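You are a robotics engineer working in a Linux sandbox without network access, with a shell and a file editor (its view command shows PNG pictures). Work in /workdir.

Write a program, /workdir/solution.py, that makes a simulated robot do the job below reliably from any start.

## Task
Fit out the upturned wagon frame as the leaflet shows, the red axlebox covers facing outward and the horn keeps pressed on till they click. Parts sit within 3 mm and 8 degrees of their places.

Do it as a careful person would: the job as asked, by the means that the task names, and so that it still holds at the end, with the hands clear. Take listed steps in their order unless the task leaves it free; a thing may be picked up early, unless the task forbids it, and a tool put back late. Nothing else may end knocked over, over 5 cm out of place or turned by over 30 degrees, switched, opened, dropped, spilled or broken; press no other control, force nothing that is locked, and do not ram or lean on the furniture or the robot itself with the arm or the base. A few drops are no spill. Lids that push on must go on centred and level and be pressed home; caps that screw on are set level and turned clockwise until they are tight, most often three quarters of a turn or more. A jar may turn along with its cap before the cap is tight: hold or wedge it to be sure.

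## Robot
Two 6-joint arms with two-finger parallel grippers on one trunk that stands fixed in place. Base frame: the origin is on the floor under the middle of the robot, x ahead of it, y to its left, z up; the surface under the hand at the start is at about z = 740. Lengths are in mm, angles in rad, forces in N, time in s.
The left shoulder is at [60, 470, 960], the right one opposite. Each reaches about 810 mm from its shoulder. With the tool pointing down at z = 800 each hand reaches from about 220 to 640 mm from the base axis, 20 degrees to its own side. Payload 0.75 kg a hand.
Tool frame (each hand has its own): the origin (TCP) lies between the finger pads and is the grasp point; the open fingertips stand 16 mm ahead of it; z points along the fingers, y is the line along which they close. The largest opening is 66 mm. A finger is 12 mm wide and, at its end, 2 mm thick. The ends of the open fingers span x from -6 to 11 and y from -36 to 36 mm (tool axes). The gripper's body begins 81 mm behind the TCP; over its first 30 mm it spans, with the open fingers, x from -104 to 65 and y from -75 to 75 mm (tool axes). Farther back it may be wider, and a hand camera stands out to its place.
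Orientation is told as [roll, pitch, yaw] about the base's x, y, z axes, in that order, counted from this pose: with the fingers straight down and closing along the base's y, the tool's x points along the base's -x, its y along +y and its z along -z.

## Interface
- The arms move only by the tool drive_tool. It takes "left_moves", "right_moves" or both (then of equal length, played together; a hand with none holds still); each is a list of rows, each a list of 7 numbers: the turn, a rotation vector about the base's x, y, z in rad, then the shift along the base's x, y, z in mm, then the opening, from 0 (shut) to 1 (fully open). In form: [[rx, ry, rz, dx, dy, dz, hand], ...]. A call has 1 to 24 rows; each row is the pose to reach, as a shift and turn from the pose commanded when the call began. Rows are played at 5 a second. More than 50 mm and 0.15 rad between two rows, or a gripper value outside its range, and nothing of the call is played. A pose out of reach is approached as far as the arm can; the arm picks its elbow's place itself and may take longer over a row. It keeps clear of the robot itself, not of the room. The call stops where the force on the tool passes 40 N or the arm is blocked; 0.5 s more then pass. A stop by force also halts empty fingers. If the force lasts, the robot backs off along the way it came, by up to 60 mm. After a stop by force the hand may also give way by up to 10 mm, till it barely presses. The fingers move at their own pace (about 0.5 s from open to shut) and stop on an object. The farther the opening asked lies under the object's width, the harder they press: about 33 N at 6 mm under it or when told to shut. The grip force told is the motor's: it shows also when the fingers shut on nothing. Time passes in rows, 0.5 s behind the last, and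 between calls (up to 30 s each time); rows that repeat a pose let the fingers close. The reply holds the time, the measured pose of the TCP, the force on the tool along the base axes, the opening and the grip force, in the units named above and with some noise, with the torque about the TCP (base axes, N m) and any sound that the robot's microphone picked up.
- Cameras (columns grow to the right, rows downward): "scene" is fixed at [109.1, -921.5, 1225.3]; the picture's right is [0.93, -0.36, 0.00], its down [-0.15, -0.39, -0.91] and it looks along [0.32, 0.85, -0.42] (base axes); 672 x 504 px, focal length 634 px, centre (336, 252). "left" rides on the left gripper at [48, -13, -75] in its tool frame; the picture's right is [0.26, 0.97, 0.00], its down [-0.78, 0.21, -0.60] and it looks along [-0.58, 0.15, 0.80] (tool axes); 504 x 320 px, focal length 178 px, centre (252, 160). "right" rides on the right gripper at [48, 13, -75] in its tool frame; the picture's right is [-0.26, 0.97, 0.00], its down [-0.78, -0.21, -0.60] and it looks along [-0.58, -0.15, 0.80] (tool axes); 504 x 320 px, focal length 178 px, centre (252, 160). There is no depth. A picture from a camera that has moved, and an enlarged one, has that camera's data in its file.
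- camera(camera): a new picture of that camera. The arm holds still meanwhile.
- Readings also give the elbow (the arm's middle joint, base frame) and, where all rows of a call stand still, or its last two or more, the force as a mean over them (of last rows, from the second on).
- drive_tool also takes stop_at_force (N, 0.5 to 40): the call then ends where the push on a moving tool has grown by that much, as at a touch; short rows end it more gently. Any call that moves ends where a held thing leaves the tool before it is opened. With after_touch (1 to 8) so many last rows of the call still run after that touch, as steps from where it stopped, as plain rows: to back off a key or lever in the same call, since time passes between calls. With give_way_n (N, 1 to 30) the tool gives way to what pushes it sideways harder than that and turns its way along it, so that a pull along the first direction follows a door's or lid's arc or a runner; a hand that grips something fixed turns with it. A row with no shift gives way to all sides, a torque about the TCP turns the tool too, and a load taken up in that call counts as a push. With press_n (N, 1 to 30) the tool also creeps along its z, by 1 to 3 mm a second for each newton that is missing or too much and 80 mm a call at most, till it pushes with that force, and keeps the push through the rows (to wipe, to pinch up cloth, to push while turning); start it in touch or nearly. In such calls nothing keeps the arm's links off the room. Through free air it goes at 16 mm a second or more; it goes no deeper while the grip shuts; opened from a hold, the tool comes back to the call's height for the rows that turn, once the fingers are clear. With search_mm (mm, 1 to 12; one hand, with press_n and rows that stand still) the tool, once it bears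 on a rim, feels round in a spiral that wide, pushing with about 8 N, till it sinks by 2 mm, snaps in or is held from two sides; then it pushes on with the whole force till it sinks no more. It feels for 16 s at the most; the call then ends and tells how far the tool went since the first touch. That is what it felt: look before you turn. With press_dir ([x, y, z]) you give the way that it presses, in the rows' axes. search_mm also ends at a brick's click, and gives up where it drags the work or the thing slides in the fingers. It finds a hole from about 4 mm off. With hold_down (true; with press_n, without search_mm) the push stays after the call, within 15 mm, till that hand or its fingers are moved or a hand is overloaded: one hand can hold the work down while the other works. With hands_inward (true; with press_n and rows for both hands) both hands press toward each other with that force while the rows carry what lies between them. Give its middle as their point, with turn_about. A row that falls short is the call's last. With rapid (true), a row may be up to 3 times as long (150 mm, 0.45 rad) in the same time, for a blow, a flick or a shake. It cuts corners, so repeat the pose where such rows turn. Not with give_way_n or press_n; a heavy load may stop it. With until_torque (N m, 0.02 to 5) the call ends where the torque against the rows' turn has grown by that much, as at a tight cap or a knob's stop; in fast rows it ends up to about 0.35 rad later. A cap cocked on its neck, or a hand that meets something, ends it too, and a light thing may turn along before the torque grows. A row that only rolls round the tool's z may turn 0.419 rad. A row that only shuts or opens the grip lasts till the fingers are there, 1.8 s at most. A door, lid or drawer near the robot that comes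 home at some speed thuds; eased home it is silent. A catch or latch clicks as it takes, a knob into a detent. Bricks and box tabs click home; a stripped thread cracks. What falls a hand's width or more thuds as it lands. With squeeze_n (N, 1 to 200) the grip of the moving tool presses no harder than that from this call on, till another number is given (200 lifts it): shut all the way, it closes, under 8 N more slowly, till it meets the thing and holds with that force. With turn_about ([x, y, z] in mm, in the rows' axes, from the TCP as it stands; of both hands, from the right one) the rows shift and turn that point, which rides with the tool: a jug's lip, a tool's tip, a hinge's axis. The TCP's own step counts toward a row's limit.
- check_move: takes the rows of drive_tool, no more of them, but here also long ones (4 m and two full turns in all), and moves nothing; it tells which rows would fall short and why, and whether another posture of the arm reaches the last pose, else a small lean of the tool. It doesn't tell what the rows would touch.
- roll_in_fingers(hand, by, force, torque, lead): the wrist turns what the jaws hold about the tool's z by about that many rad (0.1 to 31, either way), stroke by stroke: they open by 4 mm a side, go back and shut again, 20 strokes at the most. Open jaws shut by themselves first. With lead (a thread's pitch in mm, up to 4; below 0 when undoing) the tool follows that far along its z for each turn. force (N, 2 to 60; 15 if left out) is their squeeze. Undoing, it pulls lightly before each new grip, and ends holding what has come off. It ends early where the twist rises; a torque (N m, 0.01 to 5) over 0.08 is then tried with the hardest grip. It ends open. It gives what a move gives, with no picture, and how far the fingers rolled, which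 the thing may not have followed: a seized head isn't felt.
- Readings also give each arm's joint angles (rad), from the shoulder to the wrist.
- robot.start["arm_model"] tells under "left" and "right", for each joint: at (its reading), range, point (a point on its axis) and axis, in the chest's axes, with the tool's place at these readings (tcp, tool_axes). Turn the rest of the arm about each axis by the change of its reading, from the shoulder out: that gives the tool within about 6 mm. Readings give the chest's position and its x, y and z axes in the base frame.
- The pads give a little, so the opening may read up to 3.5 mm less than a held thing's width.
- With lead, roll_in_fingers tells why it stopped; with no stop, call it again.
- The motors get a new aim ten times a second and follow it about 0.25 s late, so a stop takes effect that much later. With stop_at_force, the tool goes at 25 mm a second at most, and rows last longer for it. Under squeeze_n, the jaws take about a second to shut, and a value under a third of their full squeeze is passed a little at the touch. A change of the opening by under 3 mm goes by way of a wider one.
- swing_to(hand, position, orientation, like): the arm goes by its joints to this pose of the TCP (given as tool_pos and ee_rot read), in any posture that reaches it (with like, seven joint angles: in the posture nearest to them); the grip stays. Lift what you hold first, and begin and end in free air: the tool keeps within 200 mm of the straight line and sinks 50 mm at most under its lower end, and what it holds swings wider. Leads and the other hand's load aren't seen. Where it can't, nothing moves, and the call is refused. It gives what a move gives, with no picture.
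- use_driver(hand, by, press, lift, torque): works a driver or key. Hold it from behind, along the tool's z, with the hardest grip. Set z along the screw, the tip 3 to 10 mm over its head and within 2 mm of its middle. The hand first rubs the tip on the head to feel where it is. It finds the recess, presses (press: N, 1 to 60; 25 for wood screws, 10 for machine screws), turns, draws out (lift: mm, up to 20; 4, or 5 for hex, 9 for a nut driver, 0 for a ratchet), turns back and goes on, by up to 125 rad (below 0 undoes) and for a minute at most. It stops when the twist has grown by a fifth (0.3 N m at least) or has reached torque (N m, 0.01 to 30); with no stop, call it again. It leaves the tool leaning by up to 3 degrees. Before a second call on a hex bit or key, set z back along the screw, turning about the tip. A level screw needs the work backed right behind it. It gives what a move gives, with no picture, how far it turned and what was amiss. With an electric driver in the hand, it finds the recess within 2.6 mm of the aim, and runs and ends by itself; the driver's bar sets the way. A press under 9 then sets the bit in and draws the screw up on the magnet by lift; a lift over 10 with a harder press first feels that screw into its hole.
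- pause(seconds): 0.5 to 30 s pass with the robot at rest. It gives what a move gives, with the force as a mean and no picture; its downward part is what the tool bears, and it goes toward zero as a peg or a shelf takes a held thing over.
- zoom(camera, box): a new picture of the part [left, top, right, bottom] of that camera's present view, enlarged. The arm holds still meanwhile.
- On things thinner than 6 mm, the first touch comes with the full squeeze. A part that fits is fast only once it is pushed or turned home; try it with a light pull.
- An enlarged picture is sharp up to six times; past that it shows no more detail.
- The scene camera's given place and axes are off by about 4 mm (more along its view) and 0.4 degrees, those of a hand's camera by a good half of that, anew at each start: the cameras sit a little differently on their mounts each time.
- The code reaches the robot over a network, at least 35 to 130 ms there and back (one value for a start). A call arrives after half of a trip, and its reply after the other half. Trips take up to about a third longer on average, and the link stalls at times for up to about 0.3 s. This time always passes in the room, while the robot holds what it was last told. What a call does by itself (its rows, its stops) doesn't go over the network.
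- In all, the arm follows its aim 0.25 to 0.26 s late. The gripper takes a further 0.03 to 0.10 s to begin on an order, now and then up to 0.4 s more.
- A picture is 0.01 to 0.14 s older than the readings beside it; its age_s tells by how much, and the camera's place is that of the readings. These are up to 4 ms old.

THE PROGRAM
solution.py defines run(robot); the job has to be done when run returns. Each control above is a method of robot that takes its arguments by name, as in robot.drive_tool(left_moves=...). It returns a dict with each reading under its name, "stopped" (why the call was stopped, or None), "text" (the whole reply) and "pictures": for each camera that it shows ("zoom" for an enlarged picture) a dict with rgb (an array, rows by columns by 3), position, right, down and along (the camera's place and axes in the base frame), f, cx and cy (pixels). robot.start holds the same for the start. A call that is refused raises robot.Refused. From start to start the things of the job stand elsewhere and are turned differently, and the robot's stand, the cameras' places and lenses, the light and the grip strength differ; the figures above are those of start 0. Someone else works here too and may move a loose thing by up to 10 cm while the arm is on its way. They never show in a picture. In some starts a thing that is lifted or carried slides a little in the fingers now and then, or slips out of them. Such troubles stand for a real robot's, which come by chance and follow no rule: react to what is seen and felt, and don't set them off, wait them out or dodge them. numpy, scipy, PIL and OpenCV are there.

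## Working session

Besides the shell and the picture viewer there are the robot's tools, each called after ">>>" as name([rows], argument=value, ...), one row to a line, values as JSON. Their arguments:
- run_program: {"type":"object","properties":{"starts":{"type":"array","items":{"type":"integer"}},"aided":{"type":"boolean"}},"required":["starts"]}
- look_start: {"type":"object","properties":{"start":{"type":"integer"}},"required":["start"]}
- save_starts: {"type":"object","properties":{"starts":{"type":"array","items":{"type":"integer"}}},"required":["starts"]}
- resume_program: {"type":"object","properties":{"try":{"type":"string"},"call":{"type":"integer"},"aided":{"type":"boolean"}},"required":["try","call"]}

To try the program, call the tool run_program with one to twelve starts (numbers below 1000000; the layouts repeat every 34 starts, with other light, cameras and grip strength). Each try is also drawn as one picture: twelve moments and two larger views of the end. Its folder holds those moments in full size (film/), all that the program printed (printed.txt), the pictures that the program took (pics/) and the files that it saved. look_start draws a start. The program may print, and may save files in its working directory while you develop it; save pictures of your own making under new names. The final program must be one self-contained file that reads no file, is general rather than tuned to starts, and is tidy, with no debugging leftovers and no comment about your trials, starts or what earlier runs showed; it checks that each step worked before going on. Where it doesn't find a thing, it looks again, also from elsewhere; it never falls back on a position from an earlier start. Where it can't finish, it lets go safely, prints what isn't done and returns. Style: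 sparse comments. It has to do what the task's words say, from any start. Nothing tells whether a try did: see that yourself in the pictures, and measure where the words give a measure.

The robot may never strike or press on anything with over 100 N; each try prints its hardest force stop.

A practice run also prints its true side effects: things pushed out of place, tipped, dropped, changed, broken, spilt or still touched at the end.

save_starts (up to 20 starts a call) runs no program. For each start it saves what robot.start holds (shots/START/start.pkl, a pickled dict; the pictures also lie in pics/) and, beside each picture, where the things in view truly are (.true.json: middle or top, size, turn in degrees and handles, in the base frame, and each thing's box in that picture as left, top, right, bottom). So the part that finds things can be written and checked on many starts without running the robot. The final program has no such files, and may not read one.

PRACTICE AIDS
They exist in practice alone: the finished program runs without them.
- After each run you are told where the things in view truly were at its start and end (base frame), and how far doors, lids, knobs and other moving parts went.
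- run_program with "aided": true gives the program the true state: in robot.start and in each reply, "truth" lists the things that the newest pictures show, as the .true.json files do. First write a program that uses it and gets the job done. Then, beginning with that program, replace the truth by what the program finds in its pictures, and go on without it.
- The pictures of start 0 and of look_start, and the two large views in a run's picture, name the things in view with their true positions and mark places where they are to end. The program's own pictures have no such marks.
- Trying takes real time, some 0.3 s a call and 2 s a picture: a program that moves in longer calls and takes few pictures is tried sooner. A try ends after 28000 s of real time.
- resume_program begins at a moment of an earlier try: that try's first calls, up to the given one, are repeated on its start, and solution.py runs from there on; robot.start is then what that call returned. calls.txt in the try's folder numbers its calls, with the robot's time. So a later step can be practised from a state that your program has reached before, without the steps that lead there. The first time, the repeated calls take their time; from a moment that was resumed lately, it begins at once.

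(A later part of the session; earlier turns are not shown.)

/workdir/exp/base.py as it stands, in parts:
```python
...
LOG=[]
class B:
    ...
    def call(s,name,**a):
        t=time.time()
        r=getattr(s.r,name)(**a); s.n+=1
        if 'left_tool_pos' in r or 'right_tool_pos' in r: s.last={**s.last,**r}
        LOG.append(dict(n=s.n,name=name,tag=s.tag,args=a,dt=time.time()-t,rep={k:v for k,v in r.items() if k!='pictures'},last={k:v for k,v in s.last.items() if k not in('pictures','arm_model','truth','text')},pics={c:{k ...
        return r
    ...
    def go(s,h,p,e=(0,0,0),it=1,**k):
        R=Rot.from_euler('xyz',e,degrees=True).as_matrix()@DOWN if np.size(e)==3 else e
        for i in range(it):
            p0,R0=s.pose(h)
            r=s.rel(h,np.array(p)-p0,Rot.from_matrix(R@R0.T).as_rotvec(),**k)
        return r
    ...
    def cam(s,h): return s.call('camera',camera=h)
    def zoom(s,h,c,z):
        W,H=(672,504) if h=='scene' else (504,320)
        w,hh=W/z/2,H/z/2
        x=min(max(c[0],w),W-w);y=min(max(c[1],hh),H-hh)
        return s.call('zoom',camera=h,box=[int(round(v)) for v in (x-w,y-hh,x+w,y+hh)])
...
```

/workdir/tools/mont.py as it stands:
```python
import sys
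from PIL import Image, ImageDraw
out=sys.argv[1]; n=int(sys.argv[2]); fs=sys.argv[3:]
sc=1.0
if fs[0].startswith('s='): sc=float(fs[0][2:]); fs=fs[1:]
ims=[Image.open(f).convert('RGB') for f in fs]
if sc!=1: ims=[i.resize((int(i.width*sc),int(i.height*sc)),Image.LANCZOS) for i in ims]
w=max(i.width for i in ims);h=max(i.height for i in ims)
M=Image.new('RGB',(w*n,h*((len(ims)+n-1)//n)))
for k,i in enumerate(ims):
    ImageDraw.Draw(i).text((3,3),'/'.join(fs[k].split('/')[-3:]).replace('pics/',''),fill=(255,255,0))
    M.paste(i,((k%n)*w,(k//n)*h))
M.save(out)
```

```bash
cd /workdir; ls runs/*/; cat runs/003*/printed.txt
```

```text
runs/002_start0/:
calls.txt
film
film.png
pics
printed.txt
solution.py

runs/003_start0/:
calls.txt
film
film.png
log.pkl
pics
printed.txt
solution.py
time_s: 2.6
left_tool_pos: [299.8, 348.0, 1003.8]
left_ee_rot: [-0.007, 0.005, 0.003]
left_ft_force: [6.4, -3.6, 2.3]
left_ft_torque: [0.16, 0.16, -0.02]
left_gripper_width: 66.0
left_gripper_force: 0.1
left_joint angles: [0.464, -0.274, 0.0, 2.053, 0.01, 1.367, 0.466]
left_elbow: [37.9, 480.7, 1264.9]
right_tool_pos: [305.7, -176.6, 1083.2]
right_ee_rot: [-0.011, 0.009, 0.003]
right_ft_force: [1.7, 1.4, 2.1]
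right_ft_torque: [-0.04, 0.16, 0.03]
right_gripper_width: 66.0
right_gripper_force: 0.0
right_joint angles: [0.874, 0.093, 0.0, 1.381, 0.0, 1.684, 0.869]
right_elbow: [116.0, -402.9, 1252.9]
left joints allow a turn about the tool's z of: [3.491, -2.443]
chest position: [0.0, -0.2, 960.0]
chest axes: [[1.0, 0.0, 0.0], [0.0, 1.0, 0.0], [0.0, 0.0, 1.0]] dict_keys(['stopped', 'text', 'time_s', 'left_tool_pos', 'left_ee_rot', 'left_ft_force', 'left_ft_torque', 'left_gripper_width', 'left_gripper_force', 'left_joint angles', 'left_elbow', 'right_tool_pos', 'right_ee_rot', 'right_ft_force', 'right_ft_torque', 'right_gripper_width', 'right_gripper_force', 'right_joint angles', 'right_elbow', "left joints allow a turn about the tool's z of", 'chest position', 'chest axes', 'truth', 'pictures']) dict_keys([])
time_s: 4.8
left_tool_pos: [299.4, 348.1, 1003.5]
left_ee_rot: [-0.007, 0.005, 0.003]
left_ft_force: [6.5, -4.0, 1.5]
left_ft_torque: [0.14, 0.18, -0.03]
left_gripper_width: 66.0
left_gripper_force: 0.0
left_joint angles: [0.464, -0.276, 0.0, 2.054, 0.01, 1.365, 0.464]
left_elbow: [37.9, 480.7, 1264.9]
right_tool_pos: [394.3, -65.6, 898.1]
right_ee_rot: [-0.005, 0.005, 0.005]
right_ft_force: [-9.2, -11.2, -0.5]
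right_ft_torque: [-0.29, 0.12, 0.0]
right_gripper_width: 66.0
right_gripper_force: 0.1
right_joint angles: [0.88, 0.668, 0.0, 1.107, 0.002, 1.375, 0.873]
right_elbow: [207.9, -291.0, 1159.0]
right joints allow a turn about the tool's z of: [2.094, -3.84]
chest position: [0.0, -0.2, 960.0]
chest axes: [[1.0, 0.0, 0.0], [0.0, 1.0, 0.0], [0.0, 0.0, 1.0]]
taken dict_keys(['stopped', 'text', 'taken', 'truth', 'pictures'])
2.00 times; it has an f, cx and cy of its own dict_keys(['stopped', 'text', '2.00 times; it has an f, cx and cy of its own', 'truth', 'pictures']) (320, 504, 3)
1.00 times; it has an f, cx and cy of its own (320, 504, 3)
1.60 times; it has an f, cx and cy of its own (320, 504, 3)
0 1 [ 2.1  1.8 -0.3] [ 0.17 -0.17 -0.  ] [-9.8, -13.0, -0.9] [0.878, 0.675, 0.0, 1.096, 0.002, 1.375, 0.873] 5.9
0 1 [ 1.8  1.1 -0.2] [ 0.12 -0.11 -0.  ] [-10.1, -11.1, -0.8] [0.876, 0.681, 0.0, 1.086, 0.002, 1.375, 0.871] 6.7
0 1 [0.9 0.6 0.8] [ 0.    0.   -0.17] [-11.1, -12.7, -1.5] [0.876, 0.684, 0.0, 1.077, 0.002, 1.381, 0.874] 7.5
0 1 [ 0.5 -0.2 -0.2] [ 0.    0.   -0.11] [-10.8, -12.4, -2.4] [0.876, 0.686, 0.0, 1.075, 0.002, 1.381, 0.874] 8.3
0 1 [ 1.   0.5 -0.3] [0. 0. 0.] [-11.6, -12.7, -2.0] [0.876, 0.689, 0.0, 1.068, 0.002, 1.384, 0.874] 9.1
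0 1 [ 1.8 -0.5  0.2] [ 0.    0.   -0.17] [-10.8, -14.0, -0.9] [0.873, 0.693, 0.0, 1.065, 0.002, 1.386, 0.874] 9.9
0 1 [ 0.7  0.6 -0.3] [ 0.11 -0.   -0.  ] [-11.5, -14.1, -1.0] [0.871, 0.696, 0.0, 1.056, 0.002, 1.389, 0.873] 10.7
0 1 [1.1 0.  0.3] [0. 0. 0.] [-11.2, -12.9, -1.6] [0.869, 0.698, 0.0, 1.051, 0.002, 1.391, 0.871] 11.5
0 -1 [0.2 0.1 0. ] [0. 0. 0.] [-8.1, -10.3, -1.7] [0.869, 0.7, 0.0, 1.051, 0.002, 1.391, 0.871] 12.2
0 -1 [0.1 0.  0. ] [0. 0. 0.] [0.7, 1.1, 2.0] [0.869, 0.7, 0.0, 1.051, 0.002, 1.391, 0.871] 13.0
0 -1 [-0.1 -0.1 -0.1] [0. 0. 0.] [3.2, 3.7, 3.4] [0.869, 0.7, 0.0, 1.051, 0.002, 1.391, 0.871] 13.8
0 -1 [-1.1 -1.4 -2.7] [-0.34  0.17 -0.06] [7.8, 7.7, 1.3] [0.869, 0.7, 0.0, 1.059, 0.002, 1.388, 0.871] 14.6
0 -1 [-1.1  0.  -1.4] [-0.06  0.11  0.11] [7.8, 8.7, 1.4] [0.871, 0.7, 0.0, 1.065, 0.002, 1.386, 0.873] 15.4
0 -1 [-0.9  0.5 -0.5] [0. 0. 0.] [8.1, 8.7, 1.8] [0.873, 0.7, 0.0, 1.066, 0.0, 1.384, 0.874] 16.2
0 -1 [-0.7  0.6  0. ] [-0.11  0.    0.  ] [8.6, 9.7, 1.8] [0.874, 0.7, 0.0, 1.066, 0.0, 1.384, 0.876] 17.2
0 -1 [-1.6 -0.9 -1.9] [-0.17  0.23 -0.11] [9.3, 12.0, 1.0] [0.876, 0.7, 0.0, 1.073, 0.0, 1.382, 0.878] 18.0
0 -1 [-0.9  0.2 -0.8] [0. 0. 0.] [10.9, 11.8, 0.7] [0.878, 0.698, 0.0, 1.077, 0.0, 1.381, 0.88] 18.8
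0 -1 [-1.1  0.1 -1.3] [-0.11  0.06  0.  ] [10.3, 13.7, -0.3] [0.88, 0.698, 0.0, 1.08, 0.0, 1.379, 0.881] 19.6
0 -1 [-1.3 -0.3 -0.8] [-0.23  0.12  0.06] [11.5, 14.8, -0.3] [0.881, 0.698, 0.0, 1.086, 0.0, 1.377, 0.883] 20.4
0 -1 [-0.6 -0.5 -1.8] [-0.06  0.11  0.  ] [12.0, 15.3, -0.9] [0.881, 0.698, 0.0, 1.091, 0.0, 1.375, 0.883] 21.2
0 0.4 [-0.1 -0.1  0.1] [0. 0. 0.] [11.2, 14.5, -1.5] [0.881, 0.696, 0.0, 1.093, 0.0, 1.375, 0.883] 22.0
0 0.4 [0.  0.1 0.1] [0. 0. 0.] [11.2, 13.7, -0.9] [0.881, 0.696, 0.0, 1.093, 0.0, 1.374, 0.883] 22.8
0 0.4 [0.  0.  0.1] [ 0.06 -0.   -0.  ] [11.4, 13.0, 0.3] [0.881, 0.696, 0.0, 1.093, 0.0, 1.374, 0.883] 23.6
0 0.4 [-0.1 -0.1  0.1] [0. 0. 0.] [9.2, 10.7, -2.0] [0.881, 0.696, 0.0, 1.093, 0.0, 1.374, 0.883] 24.4
1 1 [0.1 0.  0.5] [-0.   -0.06 -0.06] [-2.7, -3.9, -4.3] [0.881, 0.696, 0.0, 1.093, 0.0, 1.374, 0.883] 25.1
1 1 [-0.5  0.5  0.3] [0. 0. 0.] [-3.3, -3.4, -4.4] [0.883, 0.695, 0.0, 1.093, 0.0, 1.375, 0.885] 25.9
1 1 [1.  1.5 3.4] [ 0.34 -0.23  0.05] [-5.5, -6.7, -2.7] [0.883, 0.695, 0.0, 1.08, 0.0, 1.379, 0.885] 26.7
1 1 [0.4 1.3 1.2] [ 0.06 -0.23 -0.06] [-7.0, -9.7, -3.2] [0.885, 0.695, 0.0, 1.077, 0.0, 1.381, 0.887] 27.5
1 1 [-0.1  0.1  0.3] [0. 0. 0.] [-5.6, -7.8, -3.9] [0.885, 0.695, 0.0, 1.075, 0.0, 1.382, 0.887] 28.3
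1 1 [0.4 1.6 2.4] [ 0.23 -0.06  0.06] [-8.4, -11.5, -2.4] [0.887, 0.695, 0.0, 1.068, 0.0, 1.386, 0.888] 29.1
1 1 [0.3 1.7 2.5] [ 0.29 -0.23 -0.  ] [-7.4, -8.5, -0.9] [0.887, 0.695, 0.0, 1.059, 0.0, 1.388, 0.89] 29.9
1 1 [0.1 0.9 1. ] [-0.   -0.06  0.  ] [-10.5, -13.0, -1.4] [0.888, 0.696, 0.0, 1.052, 0.0, 1.393, 0.89] 30.7
1 -1 [0.  0.1 0. ] [0. 0. 0.] [-3.1, -3.9, 0.3] [0.888, 0.698, 0.0, 1.051, 0.0, 1.393, 0.89] 31.5
1 -1 [ 0.   0.  -0.1] [0. 0. 0.] [2.8, 4.0, 2.7] [0.888, 0.698, 0.0, 1.051, 0.0, 1.393, 0.89] 32.3
1 -1 [-0.5 -0.8 -1.9] [-0.11  0.17  0.  ] [5.9, 6.8, 2.9] [0.888, 0.698, 0.0, 1.058, 0.0, 1.389, 0.89] 33.1
1 -1 [-0.8 -1.1 -2.5] [-0.23  0.06  0.  ] [7.4, 9.2, 2.2] [0.888, 0.698, 0.0, 1.066, 0.0, 1.386, 0.89] 33.9
1 -1 [-0.9 -0.9 -1.5] [-0.17  0.12  0.  ] [9.1, 10.0, 2.0] [0.888, 0.698, 0.0, 1.073, 0.0, 1.382, 0.89] 34.6
1 -1 [ 0.  -0.1 -0.1] [0.   0.11 0.  ] [8.9, 10.5, 1.3] [0.888, 0.698, 0.0, 1.073, 0.0, 1.382, 0.89] 35.4
1 -1 [-0.6 -2.  -3.5] [-0.29  0.17  0.  ] [9.8, 14.3, 0.1] [0.887, 0.696, 0.0, 1.086, 0.0, 1.377, 0.888] 36.2
1 -1 [ 0.1 -1.  -1.2] [-0.11  0.11  0.  ] [11.2, 14.7, 0.1] [0.885, 0.696, 0.0, 1.089, 0.0, 1.375, 0.888] 37.0
1 -1 [-0.1 -0.1  0.1] [0. 0. 0.] [9.7, 14.0, 0.2] [0.885, 0.696, 0.0, 1.091, 0.0, 1.375, 0.888] 37.8
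1 -1 [ 0.8 -1.5 -1. ] [-0.06  0.   -0.06] [12.2, 14.7, -0.1] [0.883, 0.696, 0.0, 1.094, 0.0, 1.374, 0.885] 38.6
1 -1 [-0.6 -1.  -1.3] [-0.11  0.11  0.06] [12.6, 15.6, -0.7] [0.881, 0.695, 0.0, 1.101, 0.0, 1.37, 0.885] 39.4
1 -1 [ 0.8 -1.6  0.1] [ 0.06 -0.   -0.06] [12.8, 15.5, -0.5] [0.88, 0.691, 0.0, 1.107, 0.0, 1.367, 0.881] 40.2
1 0.4 [ 0.  -0.1  0.2] [0. 0. 0.] [11.5, 15.2, -0.4] [0.88, 0.691, 0.0, 1.107, 0.0, 1.367, 0.881] 41.0
1 0.4 [0.  0.  0.1] [0. 0. 0.] [4.0, 5.9, -4.2] [0.88, 0.691, 0.0, 1.108, 0.0, 1.367, 0.881] 41.8
1 0.4 [0.1 0.  0.2] [0. 0. 0.] [8.2, 10.4, -2.3] [0.88, 0.689, 0.0, 1.108, 0.0, 1.367, 0.881] 42.6
1 0.4 [0. 0. 0.] [0. 0. 0.] [0.5, 1.2, -3.5] [0.88, 0.689, 0.0, 1.108, 0.0, 1.367, 0.881] 43.4
2 1 [0.  0.1 0.3] [ 0.06 -0.11 -0.  ] [-0.1, 1.8, -3.6] [0.88, 0.689, 0.0, 1.107, 0.0, 1.367, 0.881] 44.1
2 1 [-0.5 -0.2  0.4] [0.   0.11 0.06] [1.0, 1.3, -4.4] [0.88, 0.689, 0.0, 1.107, 0.0, 1.368, 0.881] 44.9
2 1 [-0.3 -0.3  0.4] [-0.11  0.11 -0.06] [2.2, 2.4, -5.3] [0.88, 0.688, 0.0, 1.107, 0.0, 1.372, 0.881] 45.7
2 1 [-0.1 -0.6  0.3] [-0.11  0.    0.  ] [0.7, 1.1, -7.1] [0.88, 0.688, 0.0, 1.107, 0.0, 1.375, 0.881] 46.5
2 1 [0.1 0.1 0.4] [0. 0. 0.] [0.7, 0.8, -5.3] [0.88, 0.688, 0.0, 1.105, 0.0, 1.375, 0.881] 47.3
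2 1 [0.1 0.2 0.4] [0. 0. 0.] [3.8, 3.7, -5.2] [0.88, 0.688, 0.0, 1.105, 0.0, 1.375, 0.881] 48.1
2 1 [-0.4 -0.5  0.4] [-0.11  0.06  0.06] [-0.2, 1.0, -5.1] [0.88, 0.686, 0.0, 1.105, 0.0, 1.379, 0.881] 48.9
2 1 [0.4 0.3 1.5] [0. 0. 0.] [-0.6, 0.3, -5.6] [0.88, 0.686, 0.0, 1.1, 0.0, 1.384, 0.881] 49.7
2 -1 [0.1 0.1 0.5] [0. 0. 0.] [6.5, 8.4, -2.6] [0.88, 0.686, 0.0, 1.1, 0.0, 1.384, 0.881] 50.5
2 -1 [0.  0.  0.3] [ 0.11 -0.06 -0.  ] [1.7, 0.7, -4.3] [0.88, 0.686, 0.0, 1.1, 0.0, 1.384, 0.881] 51.3
2 -1 [0.2 0.2 0.2] [ 0.11 -0.   -0.  ] [7.8, 9.7, -1.6] [0.88, 0.686, 0.0, 1.098, 0.0, 1.384, 0.881] 52.0
2 -1 [0.1 0.6 0.2] [ 0.06 -0.11 -0.  ] [7.7, 8.4, -1.2] [0.88, 0.684, 0.0, 1.098, 0.0, 1.381, 0.881] 52.9
2 -1 [0.1 0.1 0.1] [-0.   -0.11 -0.06] [6.3, 7.9, -1.4] [0.88, 0.684, 0.0, 1.1, 0.0, 1.381, 0.881] 53.6
2 -1 [0.2 0.3 0.1] [ 0.11 -0.   -0.  ] [4.9, 6.2, -0.9] [0.88, 0.684, 0.0, 1.1, 0.0, 1.379, 0.881] 54.4
2 -1 [0.8 1.  0. ] [ 0.17 -0.17  0.06] [9.1, 11.3, 1.0] [0.88, 0.684, 0.0, 1.1, 0.0, 1.372, 0.881] 55.2
2 -1 [ 0.   0.  -0.1] [ 0.11 -0.   -0.  ] [9.5, 11.5, 0.7] [0.88, 0.684, 0.0, 1.1, 0.0, 1.372, 0.881] 56.0
2 -1 [-0.3 -0.1 -0.5] [-0.   -0.11 -0.  ] [8.9, 10.7, 1.2] [0.88, 0.684, 0.0, 1.103, 0.0, 1.368, 0.881] 56.8
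2 -1 [ 0.2  0.3 -0.3] [ 0.11 -0.11 -0.06] [7.5, 9.9, 0.7] [0.88, 0.684, 0.0, 1.105, 0.0, 1.365, 0.881] 57.6
2 -1 [ 0.   0.  -0.1] [0. 0. 0.] [8.7, 9.6, 1.2] [0.88, 0.682, 0.0, 1.105, 0.0, 1.363, 0.881] 58.4
2 -1 [ 0.2  0.2 -0.6] [ 0.11 -0.06 -0.  ] [7.0, 8.9, 1.4] [0.88, 0.682, 0.0, 1.107, 0.0, 1.36, 0.881] 59.2
2 0.4 [0. 0. 0.] [0. 0. 0.] [4.5, 4.9, 1.0] [0.88, 0.682, 0.0, 1.107, 0.0, 1.36, 0.881] 60.0
2 0.4 [ 0.  -0.1  0. ] [0. 0. 0.] [1.9, 3.4, -0.2] [0.88, 0.682, 0.0, 1.107, 0.0, 1.36, 0.881] 60.8
2 0.4 [-0.3 -0.3 -0.5] [-0.11  0.06  0.  ] [7.9, 9.8, 0.7] [0.88, 0.682, 0.0, 1.108, 0.0, 1.36, 0.881] 61.5
2 0.4 [ 0.  -0.1  0. ] [0. 0. 0.] [4.0, 5.0, -0.3] [0.88, 0.682, 0.0, 1.108, 0.0, 1.36, 0.881] 62.3
[('start', 0), ('drive_tool', 2.07), ('drive_tool', 1.5), ('camera', 0.67), ('zoom', 0.38), ('zoom', 0.35), ('zoom', 0.56), ('drive_tool', 0.78), ('drive_tool', 0.76), ('drive_tool', 0.81), ('drive_tool', 0.59), ('drive_tool', 0.6), ('drive_tool', 0.47), ('drive_tool', 0.6)]
```

```bash
cd /workdir; cat > tools/kin.py <<'E'
import numpy as np
from scipy.spatial.transform import Rotation as Rot
DOWN=np.diag([-1.,1,-1])
def rz(a): c,s=np.cos(a),np.sin(a); return np.array([[c,-s,0],[s,c,0],[0,0,1]])
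def ry(a): c,s=np.cos(a),np.sin(a); return np.array([[c,0,s],[0,1,0],[-s,0,c]])
SH={'left':np.array([60,470,960.]),'right':np.array([60,-470,960.])}
L1=np.hypot(300,59.6);A1=np.arctan2(59.6,300);L2=300.;L3=199.8
def fk(h,q):
    R=rz(q[0]); p=SH[h]+R@ry(q[1]+A1)@[0,0,L1]; R=R@ry(q[1]+q[2]); p=p+R@[0,0,L2]
    R=R@rz(q[3])@ry(q[4])@rz(q[5]); return p+R@[0,0,L3],R
def ik(h,p,R):
    w=p-R[:,2]*L3-SH[h]; q0=np.arctan2(w[1],w[0]); r=np.hypot(*w[:2]); d=np.linalg.norm(w)
    e=np.arccos(np.clip((d*d-L1*L1-L2*L2)/(2*L1*L2),-1,1))
    a=np.arctan2(r,w[2])-np.arctan2(L2*np.sin(e),L1+L2*np.cos(e))
    q1=a-A1;q2=e+A1
    M=(rz(q0)@ry(q1+q2)).T@R
    return np.array([q0,q1,q2,np.arctan2(M[1,2],M[0,2]),np.arccos(M[2,2]),np.arctan2(M[2,1],-M[2,0])])
def pose(r,h): return np.array(r[h+'_tool_pos']),Rot.from_euler('xyz',r[h+'_ee_rot']).as_matrix()@DOWN
def jac(h,q):
    p,R=fk(h,q);J=np.zeros((6,6))
    for i in range(6):
        d=np.zeros(6);d[i]=1e-6;p2,R2=fk(h,q+d)
        J[:3,i]=(p2-p)/1e-6/1000;J[3:,i]=Rot.from_matrix(R2@R.T).as_rotvec()/1e-6
    return J
E
cat > tools/plot.py <<'E'
import numpy as np, cv2
COL=[(0,0,220),(0,150,0),(220,0,0),(0,150,200),(180,0,180),(0,0,0),(160,160,0)]
def panel(series,title='',W=420,H=280,line=True):
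    im=np.full((H,W,3),255,np.uint8)
    xs=np.concatenate([np.ravel(s[0]) for s in series]);ys=np.concatenate([np.ravel(s[1]) for s in series])
    x0,x1,y0,y1=xs.min(),xs.max()+1e-9,ys.min(),ys.max()+1e-9
    f=lambda x,y:np.stack([40+(np.array(x)-x0)/(x1-x0)*(W-50),H-22-(np.array(y)-y0)/(y1-y0)*(H-42)],-1).astype(np.int32)
    if y0<0<y1: cv2.line(im,tuple(f(x0,0)),tuple(f(x1,0)),(200,200,200))
    if x0<0<x1: cv2.line(im,tuple(f(0,y0)),tuple(f(0,y1)),(200,200,200))
    for k,s in enumerate(series):
        P=f(s[0],s[1])
        if line: cv2.polylines(im,[P],False,COL[k%7],1,cv2.LINE_AA)
        for p in P: cv2.circle(im,tuple(p),2,COL[k%7],-1)
    t=lambda s,p:cv2.putText(im,s,p,0,.38,(0,0,0),1,cv2.LINE_AA)
    t(title,(70,12));t('%.3g'%y1,(0,22));t('%.3g'%y0,(0,H-24));t('%.3g'%x0,(36,H-6));t('%.3g'%x1,(W-50,H-6))
    return im
def save(fn,ps,n=3):
    ps=list(ps)
    while len(ps)%n: ps.append(ps[0]*0)
    cv2.imwrite(fn,np.vstack([np.hstack(ps[i:i+n]) for i in range(0,len(ps),n)]))
E
cd tools; python3 - <<'E'
from kin import *; import pickle,plot
np.set_printoptions(precision=4,suppress=True,linewidth=150)
L=pickle.load(open('../runs/003_start0/log.pkl','rb'))
for h in SH:
    m=L[0]['rep']['arm_model'][h]
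    print(ik(h,np.array(m['tcp'])+[0,0,960],np.array(m['tool_axes']).T),ik(h,*pose(L[0]['rep'],h)),m['at'])
h='right';p,R=pose(L[0]['rep'],h);QC=[];Q=[];T=[]
for l in L:
    if l['name']=='drive_tool' and 'right_moves' in l['args']:
        r=l['args']['right_moves'][-1];p=p+r[3:6];R=Rot.from_rotvec(r[:3]).as_matrix()@R
        QC.append(ik(h,p,R));Q.append(ik(h,*pose(l['rep'],h)));T.append(jac(h,Q[-1]).T@np.r_[l['rep'][h+'_ft_force'],l['rep'][h+'_ft_torque']])
QC=np.array(QC);Q=np.array(Q);T=np.array(T);t=np.arange(len(Q))
plot.save('../tmp/a.png',[plot.panel([(t,1e3*(QC[:,i]-Q[0,i])),(t,1e3*(Q[:,i]-Q[0,i]))],'q%d'%i) for i in range(6)]+[plot.panel([(1e3*(QC[:,i]-Q[:,i]),T[:,i])],'tau%d'%i,line=False) for i in range(6)])
E
```

```text
[-1.0617  0.3223  1.1195 -0.0004  1.7173 -1.0572] [-1.0619  0.3229  1.1189  0.      1.7181 -1.0568] [1.06151, 0.32271, 0.0, 1.11928, 0.00105, 1.71775, 1.05627]
[0.874  0.0919 1.3797 0.0001 1.6835 0.8707] [ 0.8739  0.0926  1.3784 -0.0002  1.6848  0.8709] [0.87389, 0.09215, 0.0, 1.37951, 0.0007, 1.68389, 0.86987]
```

View /workdir/tmp/a.png

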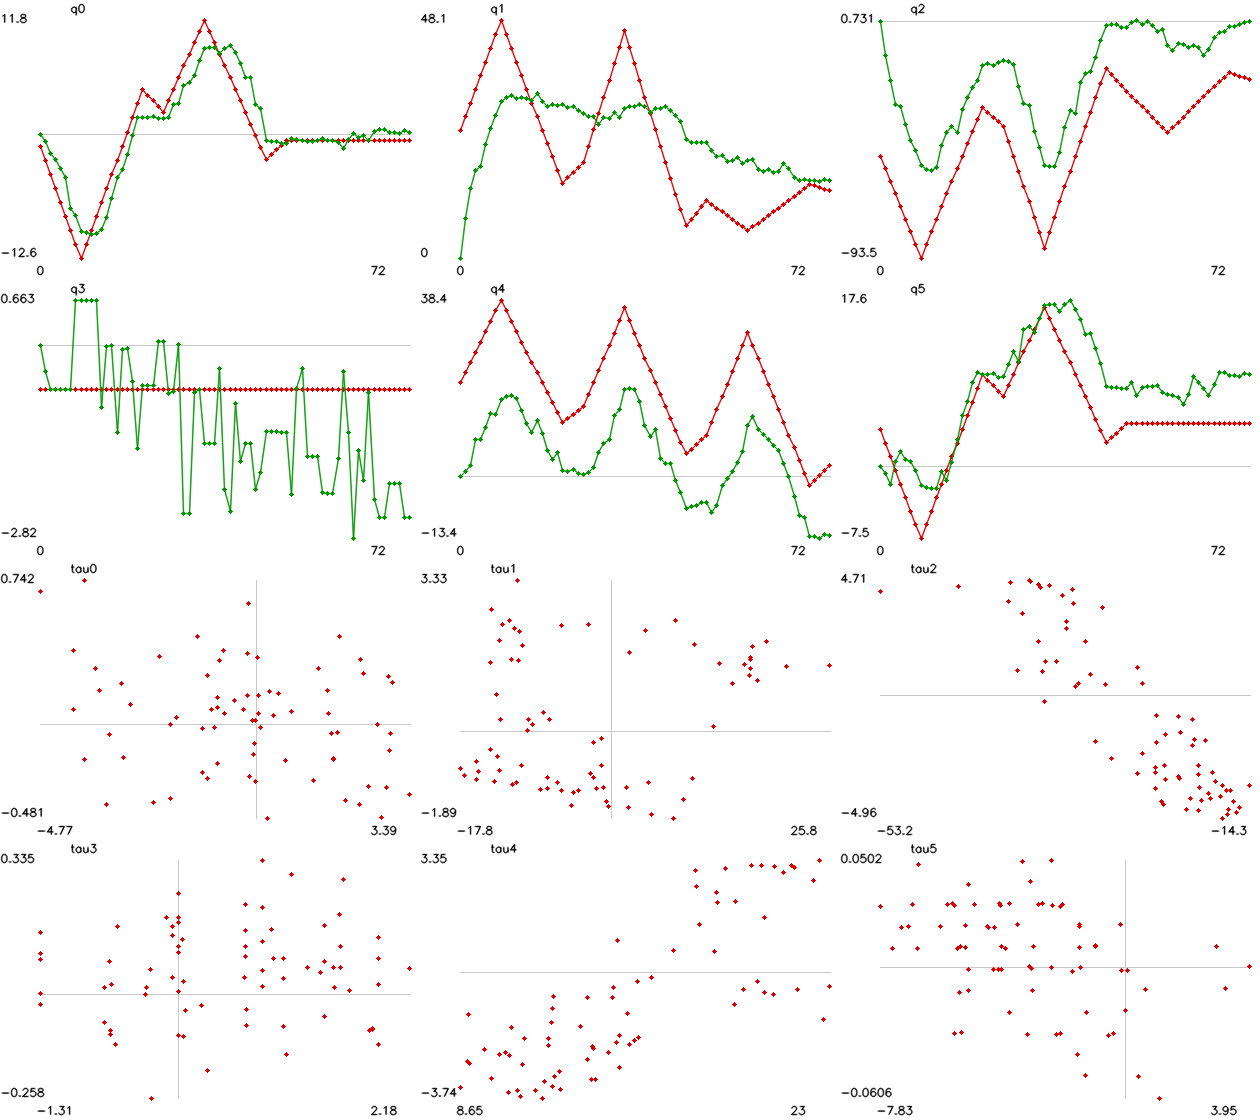

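```bash
cd /workdir; ls runs/003_start0/pics; head -12 runs/003_start0/calls.txt | cut -c1-200; P=runs/003_start0/pics; python3 tools/mont.py tmp/a.png 2 s=1.5 $P/00[1-9]_*.png; cat $P/00[1-9]*.json
```

```text
000_left.json
000_left.png
000_right.json
000_right.png
000_scene.json
000_scene.png
003_right.json
003_right.png
004_zoom.json
004_zoom.png
005_zoom.json
005_zoom.png
007_zoom.json
007_zoom.png
1 2.6 s drive_tool
2 4.8 s drive_tool
3 4.9 s camera
4 5.0 s zoom
5 5.0 s zoom
6 5.1 s zoom
7 5.9 s drive_tool
8 6.7 s drive_tool
9 7.5 s drive_tool
10 8.3 s drive_tool
11 9.1 s drive_tool
12 9.9 s drive_tool
{"position": [347.0, -51.7, 974.3], "right": [0.2523, 0.9677, -0.0071], "down": [0.7796, -0.1989, 0.5939], "along": [0.5733, -0.1553, -0.8046], "f": 178.1, "cx": 252.0, "cy": 160.0, "age_s": 0.028}{"position": [347.0, -51.7, 974.3], "right": [0.2523, 0.9677, -0.0069], "down": [0.7795, -0.1991, 0.594], "along": [0.5734, -0.1552, -0.8045], "f": 356.2, "cx": 252.0, "cy": 160.0, "age_s": 0.051}{"position": [347.0, -51.7, 974.3], "right": [0.2523, 0.9677, -0.0068], "down": [0.7795, -0.1991, 0.594], "along": [0.5734, -0.1552, -0.8045], "f": 178.1, "cx": 252.0, "cy": 160.0, "age_s": 0.042}{"position": [347.1, -51.7, 974.3], "right": [0.2523, 0.9677, -0.0067], "down": [0.7795, -0.1991, 0.594], "along": [0.5735, -0.1551, -0.8045], "f": 285.0, "cx": 255.2, "cy": 224.0, "age_s": 0.042}
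```

View /workdir/tmp/a.png

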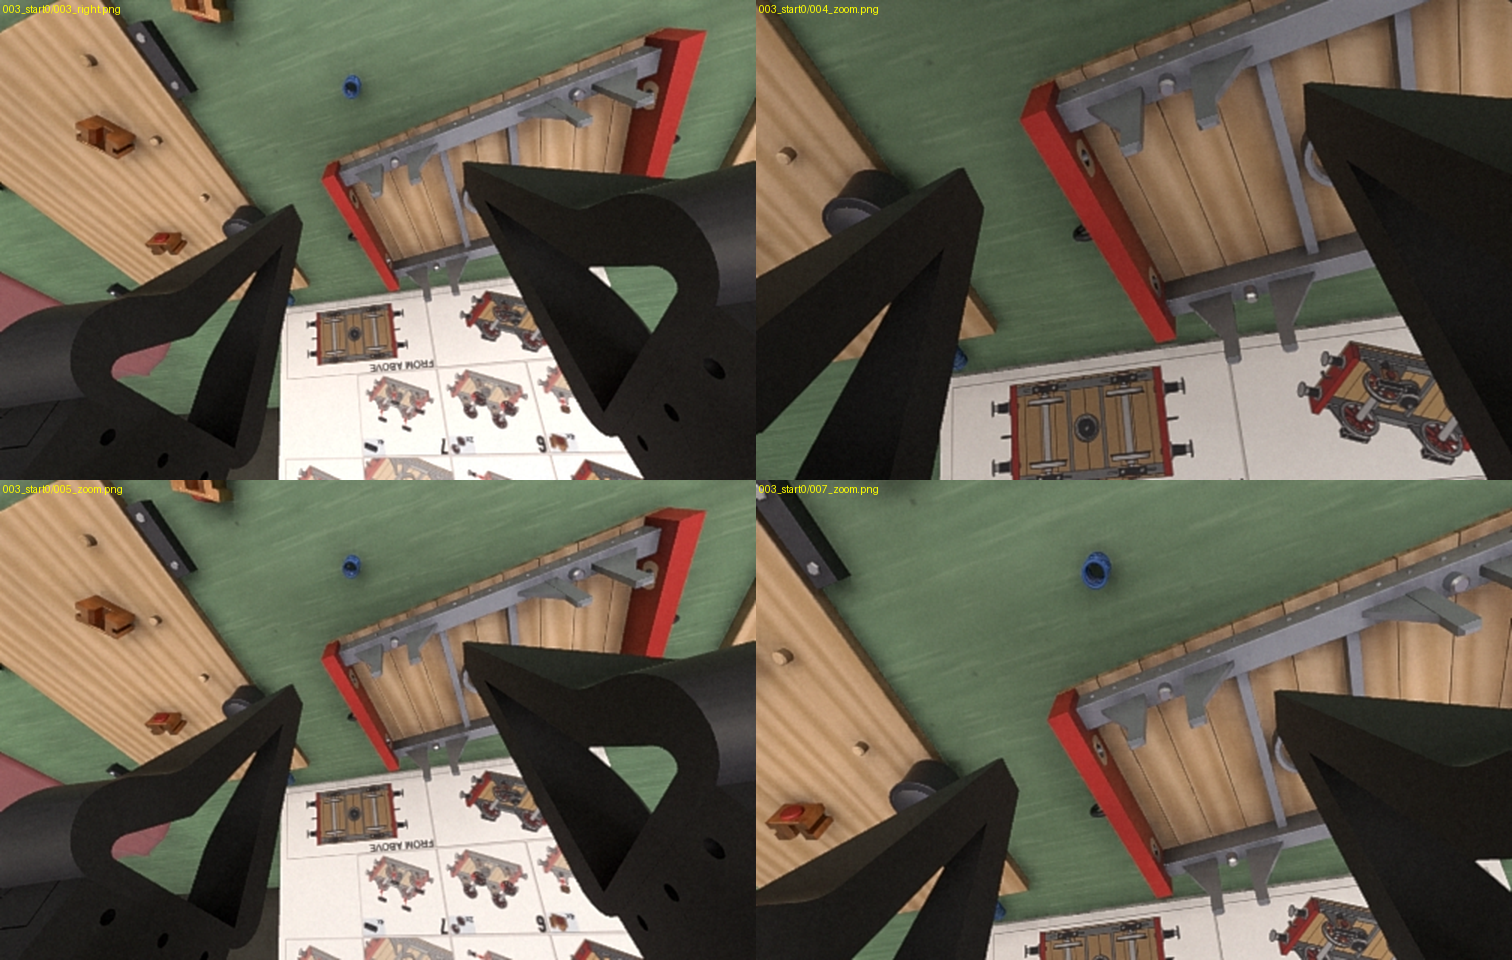

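```bash
cd /workdir; cat > exp/e2.py <<'E'
def proj(c,P):
    d=np.array(P,float)-c['position']; return np.array([c['cx']+c['f']*(d@c['right'])/(d@c['along']),c['cy']+c['f']*(d@c['down'])/(d@c['along'])])
def main(b):
    T=b.r.start['truth']; sc=b.r.start['pictures']['scene']
    fr=[t for t in T if t['name']=='wagon frame'][0]; c=np.array(fr['centre'])
    r=b.call('check_move',right_moves=[[0,0,0,500,0,0,1]]); print(r['text'])
    r=b.call('swing_to',hand='left',position=[300,650,1050],orientation=[0,0,0]); print(r['left_tool_pos'],r['left_ee_rot'],r['time_s'])
    r=b.call('swing_to',hand='right',position=[300,-650,1050],orientation=[0,0,0]); print(r['right_tool_pos'],r['right_ee_rot'],r['time_s'])
    b.tag='scene'
    b.cam('scene')
    b.zoom('scene',proj(sc,c),3.5)
    a=np.radians(fr['yaw']);u=np.array([np.cos(a),np.sin(a),0])
    for s in(-1,1): b.zoom('scene',proj(sc,c+s*u*60),6)
    rng=np.random.default_rng(1)
    for h,sg in(('right',-1),('left',1)):
        b.tag='cal'
        b.go(h,(330,sg*250,980))
        for i in range(16):
            while True:
                p=np.array([rng.uniform(340,470),c[1]+rng.uniform(-130,130),rng.uniform(845,930)])
                R=Rot.from_euler('xyz',[rng.uniform(-15,15),rng.uniform(-25,10),rng.uniform(-130,130)],degrees=True).as_matrix()@DOWN
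                w=p-R[:,2]*200-[60,sg*470,960]
                v=R.T@(c-p)-[48,0,-75]; v/=np.linalg.norm(v)
                az=np.arctan2(w[1],w[0]); ya=np.arctan2(-R[1,0],-R[0,0])
                if np.linalg.norm(w)<590 and v@[-.3,0,.954]>.9 and abs(ya-az)<2.4: break
            b.go(h,p,R,hold=2)
            b.cam(h)
        b.go(h,(330,sg*250,980))
        b.go(h,(300,sg*550,1000))
    print(sum(l.get('dt',0) for l in LOG))
E
cat exp/base.py exp/e2.py > solution.py
```

```text
(no output)
```

>>> run_program(starts=[2,5,8], aided=true)

```text
start 2: the program ran to its end; ended at 106 s after 78 calls; force stops 0; side effects: none; picture: runs/004_start2/film.png
truly, at the start (base frame, mm): wagon frame middle [533.0, 128.0, 774.0], turned -88.0 degrees; axle spring middle [673.0, -244.0, 749.0], turned 67.0 degrees; axlebox middle [443.0, -298.0, 760.0], turned 113.0 degrees; buffer middle [336.0, 474.0, 762.0], turned 1.0 degrees; axle spring middle [416.0, -185.0, 759.0], turned 91.0 degrees; axlebox middle [318.0, -231.0, 755.0], turned 178.0 degrees; buffer middle [338.0, 379.0, 762.0], turned 1.0 degrees; axle spring middle [289.0, 111.0, 749.0], turned -109.0 degrees; axlebox middle [364.0, -98.0, 750.0], turned -114.0 degrees; buffer middle [394.0, 489.0, 762.0], turned -179.0 degrees; axle spring middle [405.0, 42.0, 749.0], turned 178.0 degrees; axlebox middle [382.0, -377.0, 750.0], turned -169.0 degrees; buffer middle [395.0, 394.0, 762.0], turned -179.0 degrees; wheelset middle [520.0, 485.0, 781.0], turned -89.0 degrees; wheelset middle [522.0, 385.0, 781.0], turned -89.0 degrees; brake cylinder middle [490.0, -95.0, 761.0], turned 79.0 degrees
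truly, at the end (base frame, mm): wagon frame middle [533.0, 128.0, 774.0], turned -88.0 degrees; axle spring middle [673.0, -244.0, 749.0], turned 67.0 degrees; axlebox middle [443.0, -298.0, 760.0], turned 113.0 degrees; buffer middle [336.0, 474.0, 762.0], turned 1.0 degrees; axle spring middle [416.0, -185.0, 759.0], turned 91.0 degrees; axlebox middle [318.0, -231.0, 755.0], turned 178.0 degrees; buffer middle [338.0, 379.0, 762.0], turned 1.0 degrees; axle spring middle [289.0, 111.0, 749.0], turned -109.0 degrees; axlebox middle [364.0, -98.0, 750.0], turned -114.0 degrees; buffer middle [394.0, 489.0, 762.0], turned -179.0 degrees; axle spring middle [405.0, 42.0, 749.0], turned 178.0 degrees; axlebox middle [382.0, -377.0, 750.0], turned -169.0 degrees; buffer middle [395.0, 394.0, 762.0], turned -179.0 degrees; wheelset middle [520.0, 485.0, 781.0], turned -89.0 degrees; wheelset middle [522.0, 385.0, 781.0], turned -89.0 degrees; brake cylinder middle [490.0, -95.0, 761.0], turned 79.0 degrees
right hand would fall short: row 1 (row 1: the arm is stretched; short by 320.0 mm and 0.0 rad; no clear posture reaches the last pose from here)
[302.0, 650.1, 1043.9] [-0.013, 0.02, 0.0] 2.5
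[302.1, -651.3, 1044.4] [0.009, 0.011, 0.003] 5.0
102.91196775436401

start 5: the program ran to its end; ended at 105 s after 77 calls; force stops 0; side effects: none; picture: runs/004_start5/film.png
truly, at the start (base frame, mm): wagon frame middle [535.0, 32.0, 774.0], turned -9.0 degrees; axle spring middle [638.0, -132.0, 749.0], turned 91.0 degrees; axlebox middle [504.0, -521.0, 750.0], turned -31.0 degrees; buffer middle [391.0, 315.0, 762.0], turned 4.0 degrees; axle spring middle [363.0, -5.0, 749.0], turned -9.0 degrees; axlebox middle [617.0, -313.0, 760.0], turned 38.0 degrees; buffer middle [398.0, 220.0, 762.0], turned 4.0 degrees; axle spring middle [634.0, -416.0, 759.0], turned 7.0 degrees; axlebox middle [703.0, -338.0, 750.0], turned -42.0 degrees; buffer middle [448.0, 333.0, 762.0], turned -176.0 degrees; axle spring middle [484.0, -272.0, 759.0], turned 158.0 degrees; axlebox middle [659.0, -223.0, 750.0], turned -63.0 degrees; buffer middle [455.0, 238.0, 762.0], turned -176.0 degrees; wheelset middle [575.0, 335.0, 781.0], turned -86.0 degrees; wheelset middle [582.0, 236.0, 781.0], turned -86.0 degrees; brake cylinder middle [579.0, -443.0, 771.0], turned -70.0 degrees
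truly, at the end (base frame, mm): wagon frame middle [535.0, 32.0, 774.0], turned -9.0 degrees; axle spring middle [638.0, -132.0, 749.0], turned 91.0 degrees; axlebox middle [504.0, -521.0, 750.0], turned -31.0 degrees; buffer middle [391.0, 315.0, 762.0], turned 4.0 degrees; axle spring middle [363.0, -5.0, 749.0], turned -9.0 degrees; axlebox middle [617.0, -313.0, 760.0], turned 38.0 degrees; buffer middle [398.0, 220.0, 762.0], turned 4.0 degrees; axle spring middle [634.0, -416.0, 759.0], turned 7.0 degrees; axlebox middle [703.0, -338.0, 750.0], turned -42.0 degrees; buffer middle [448.0, 333.0, 762.0], turned -176.0 degrees; axle spring middle [484.0, -272.0, 759.0], turned 158.0 degrees; axlebox middle [659.0, -223.0, 750.0], turned -63.0 degrees; buffer middle [455.0, 238.0, 762.0], turned -176.0 degrees; wheelset middle [575.0, 335.0, 781.0], turned -86.0 degrees; wheelset middle [582.0, 236.0, 781.0], turned -86.0 degrees; brake cylinder middle [579.0, -443.0, 771.0], turned -70.0 degrees
right hand would fall short: row 1 (row 1: the arm is stretched; short by 341.0 mm and 0.0 rad; no clear posture reaches the last pose from here)
[302.3, 650.6, 1043.6] [-0.009, 0.012, -0.002] 2.6
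[301.3, -650.0, 1044.3] [0.013, 0.016, 0.003] 5.2
97.95915651321411

start 8: the program ran to its end; ended at 108 s after 77 calls; force stops 0; side effects: none; picture: runs/004_start8/film.png
truly, at the start (base frame, mm): wagon frame middle [551.0, -23.0, 774.0], turned -92.0 degrees; axle spring middle [340.0, 40.0, 749.0], turned -103.0 degrees; axlebox middle [305.0, -322.0, 750.0], turned -132.0 degrees; buffer middle [331.0, 316.0, 762.0], turned -1.0 degrees; axlebox middle [480.0, -367.0, 760.0], turned 35.0 degrees; buffer middle [329.0, 221.0, 762.0], turned -1.0 degrees; axle spring middle [509.0, -285.0, 759.0], turned 6.0 degrees; axlebox middle [649.0, -239.0, 750.0], turned 113.0 degrees; buffer middle [389.0, 330.0, 762.0], turned 179.0 degrees; axle spring middle [598.0, -258.0, 759.0], turned -84.0 degrees; axlebox middle [312.0, -188.0, 750.0], turned 44.0 degrees; buffer middle [387.0, 235.0, 762.0], turned 179.0 degrees; wheelset middle [515.0, 321.0, 781.0], turned -91.0 degrees; wheelset middle [513.0, 221.0, 781.0], turned -91.0 degrees; brake cylinder middle [406.0, -362.0, 771.0], turned 136.0 degrees; horn keep middle [364.0, -99.0, 746.0], turned 117.0 degrees
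truly, at the end (base frame, mm): wagon frame middle [551.0, -23.0, 774.0], turned -92.0 degrees; axle spring middle [340.0, 40.0, 749.0], turned -103.0 degrees; axlebox middle [305.0, -322.0, 750.0], turned -132.0 degrees; axle spring middle [533.0, -480.0, 749.0], turned 123.0 degrees; axlebox middle [480.0, -367.0, 760.0], turned 35.0 degrees; buffer middle [329.0, 221.0, 762.0], turned -1.0 degrees; axle spring middle [509.0, -285.0, 759.0], turned 6.0 degrees; axlebox middle [649.0, -239.0, 750.0], turned 113.0 degrees; buffer middle [389.0, 330.0, 762.0], turned 179.0 degrees; axle spring middle [598.0, -258.0, 759.0], turned -84.0 degrees; axlebox middle [312.0, -188.0, 750.0], turned 44.0 degrees; buffer middle [387.0, 235.0, 762.0], turned 179.0 degrees; wheelset middle [515.0, 321.0, 781.0], turned -91.0 degrees; wheelset middle [513.0, 221.0, 781.0], turned -91.0 degrees; brake cylinder middle [406.0, -362.0, 771.0], turned 136.0 degrees; horn keep middle [364.0, -99.0, 746.0], turned 117.0 degrees
right hand would fall short: row 1 (row 1: the arm is stretched; short by 303.0 mm and 0.0 rad; no clear posture reaches the last pose from here)
[301.4, 650.5, 1044.2] [-0.012, 0.016, 0.0] 2.6
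[302.2, -649.9, 1044.0] [0.009, 0.015, 0.0] 4.7
105.05389332771301
```

```bash
cd /workdir; ls runs; ls -la --time-style=full-iso runs/*/log.pkl
```

```text
002_start0
003_start0
004_start2
004_start5
004_start8
-rw-r--r-- 1 agent agent 344006 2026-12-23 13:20:35.081681556 +0000 runs/003_start0/log.pkl
-rw-r--r-- 1 agent agent 324077 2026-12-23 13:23:49.807175464 +0000 runs/004_start2/log.pkl
-rw-r--r-- 1 agent agent 318349 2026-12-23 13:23:47.191593207 +0000 runs/004_start5/log.pkl
-rw-r--r-- 1 agent agent 320239 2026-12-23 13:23:53.751037523 +0000 runs/004_start8/log.pkl
```

```bash
cd /workdir; ls runs/004_start8/pics | head -20 | tr '\n' ' '; grep -h -o '"name": "horn keep[^}]*' shots/*/pics/*.true.json | head -3; python3 tools/mont.py tmp/a.png 2 runs/004_start8/pics/00[67]_zoom.png runs/004_start5/pics/00[67]_zoom.png runs/004_start2/pics/00[67]_zoom.png
```

```text
000_left.json 000_left.png 000_right.json 000_right.png 000_scene.json 000_scene.png 004_scene.json 004_scene.png 005_zoom.json 005_zoom.png 006_zoom.json 006_zoom.png 007_zoom.json 007_zoom.png 011_right.json 011_right.png 013_right.json 013_right.png 016_right.json 016_right.png "name": "horn keep", "centre": [420.0, -139.0, 746.0], "size": [44.0, 12.0, 12.0], "yaw": 0.0, "tilt": 0, "foot_top_z": [740.0, 752.0], "box": [133, 100, 143, 119]
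"name": "horn keep", "centre": [420.0, -139.0, 746.0], "size": [44.0, 12.0, 12.0], "yaw": 0.0, "tilt": 0, "foot_top_z": [740.0, 752.0], "box": [301, 74, 310, 99]
"name": "horn keep", "centre": [420.0, -139.0, 746.0], "size": [44.0, 12.0, 12.0], "yaw": 0.0, "tilt": 0, "foot_top_z": [740.0, 752.0], "box": [357, 192, 378, 206]
```

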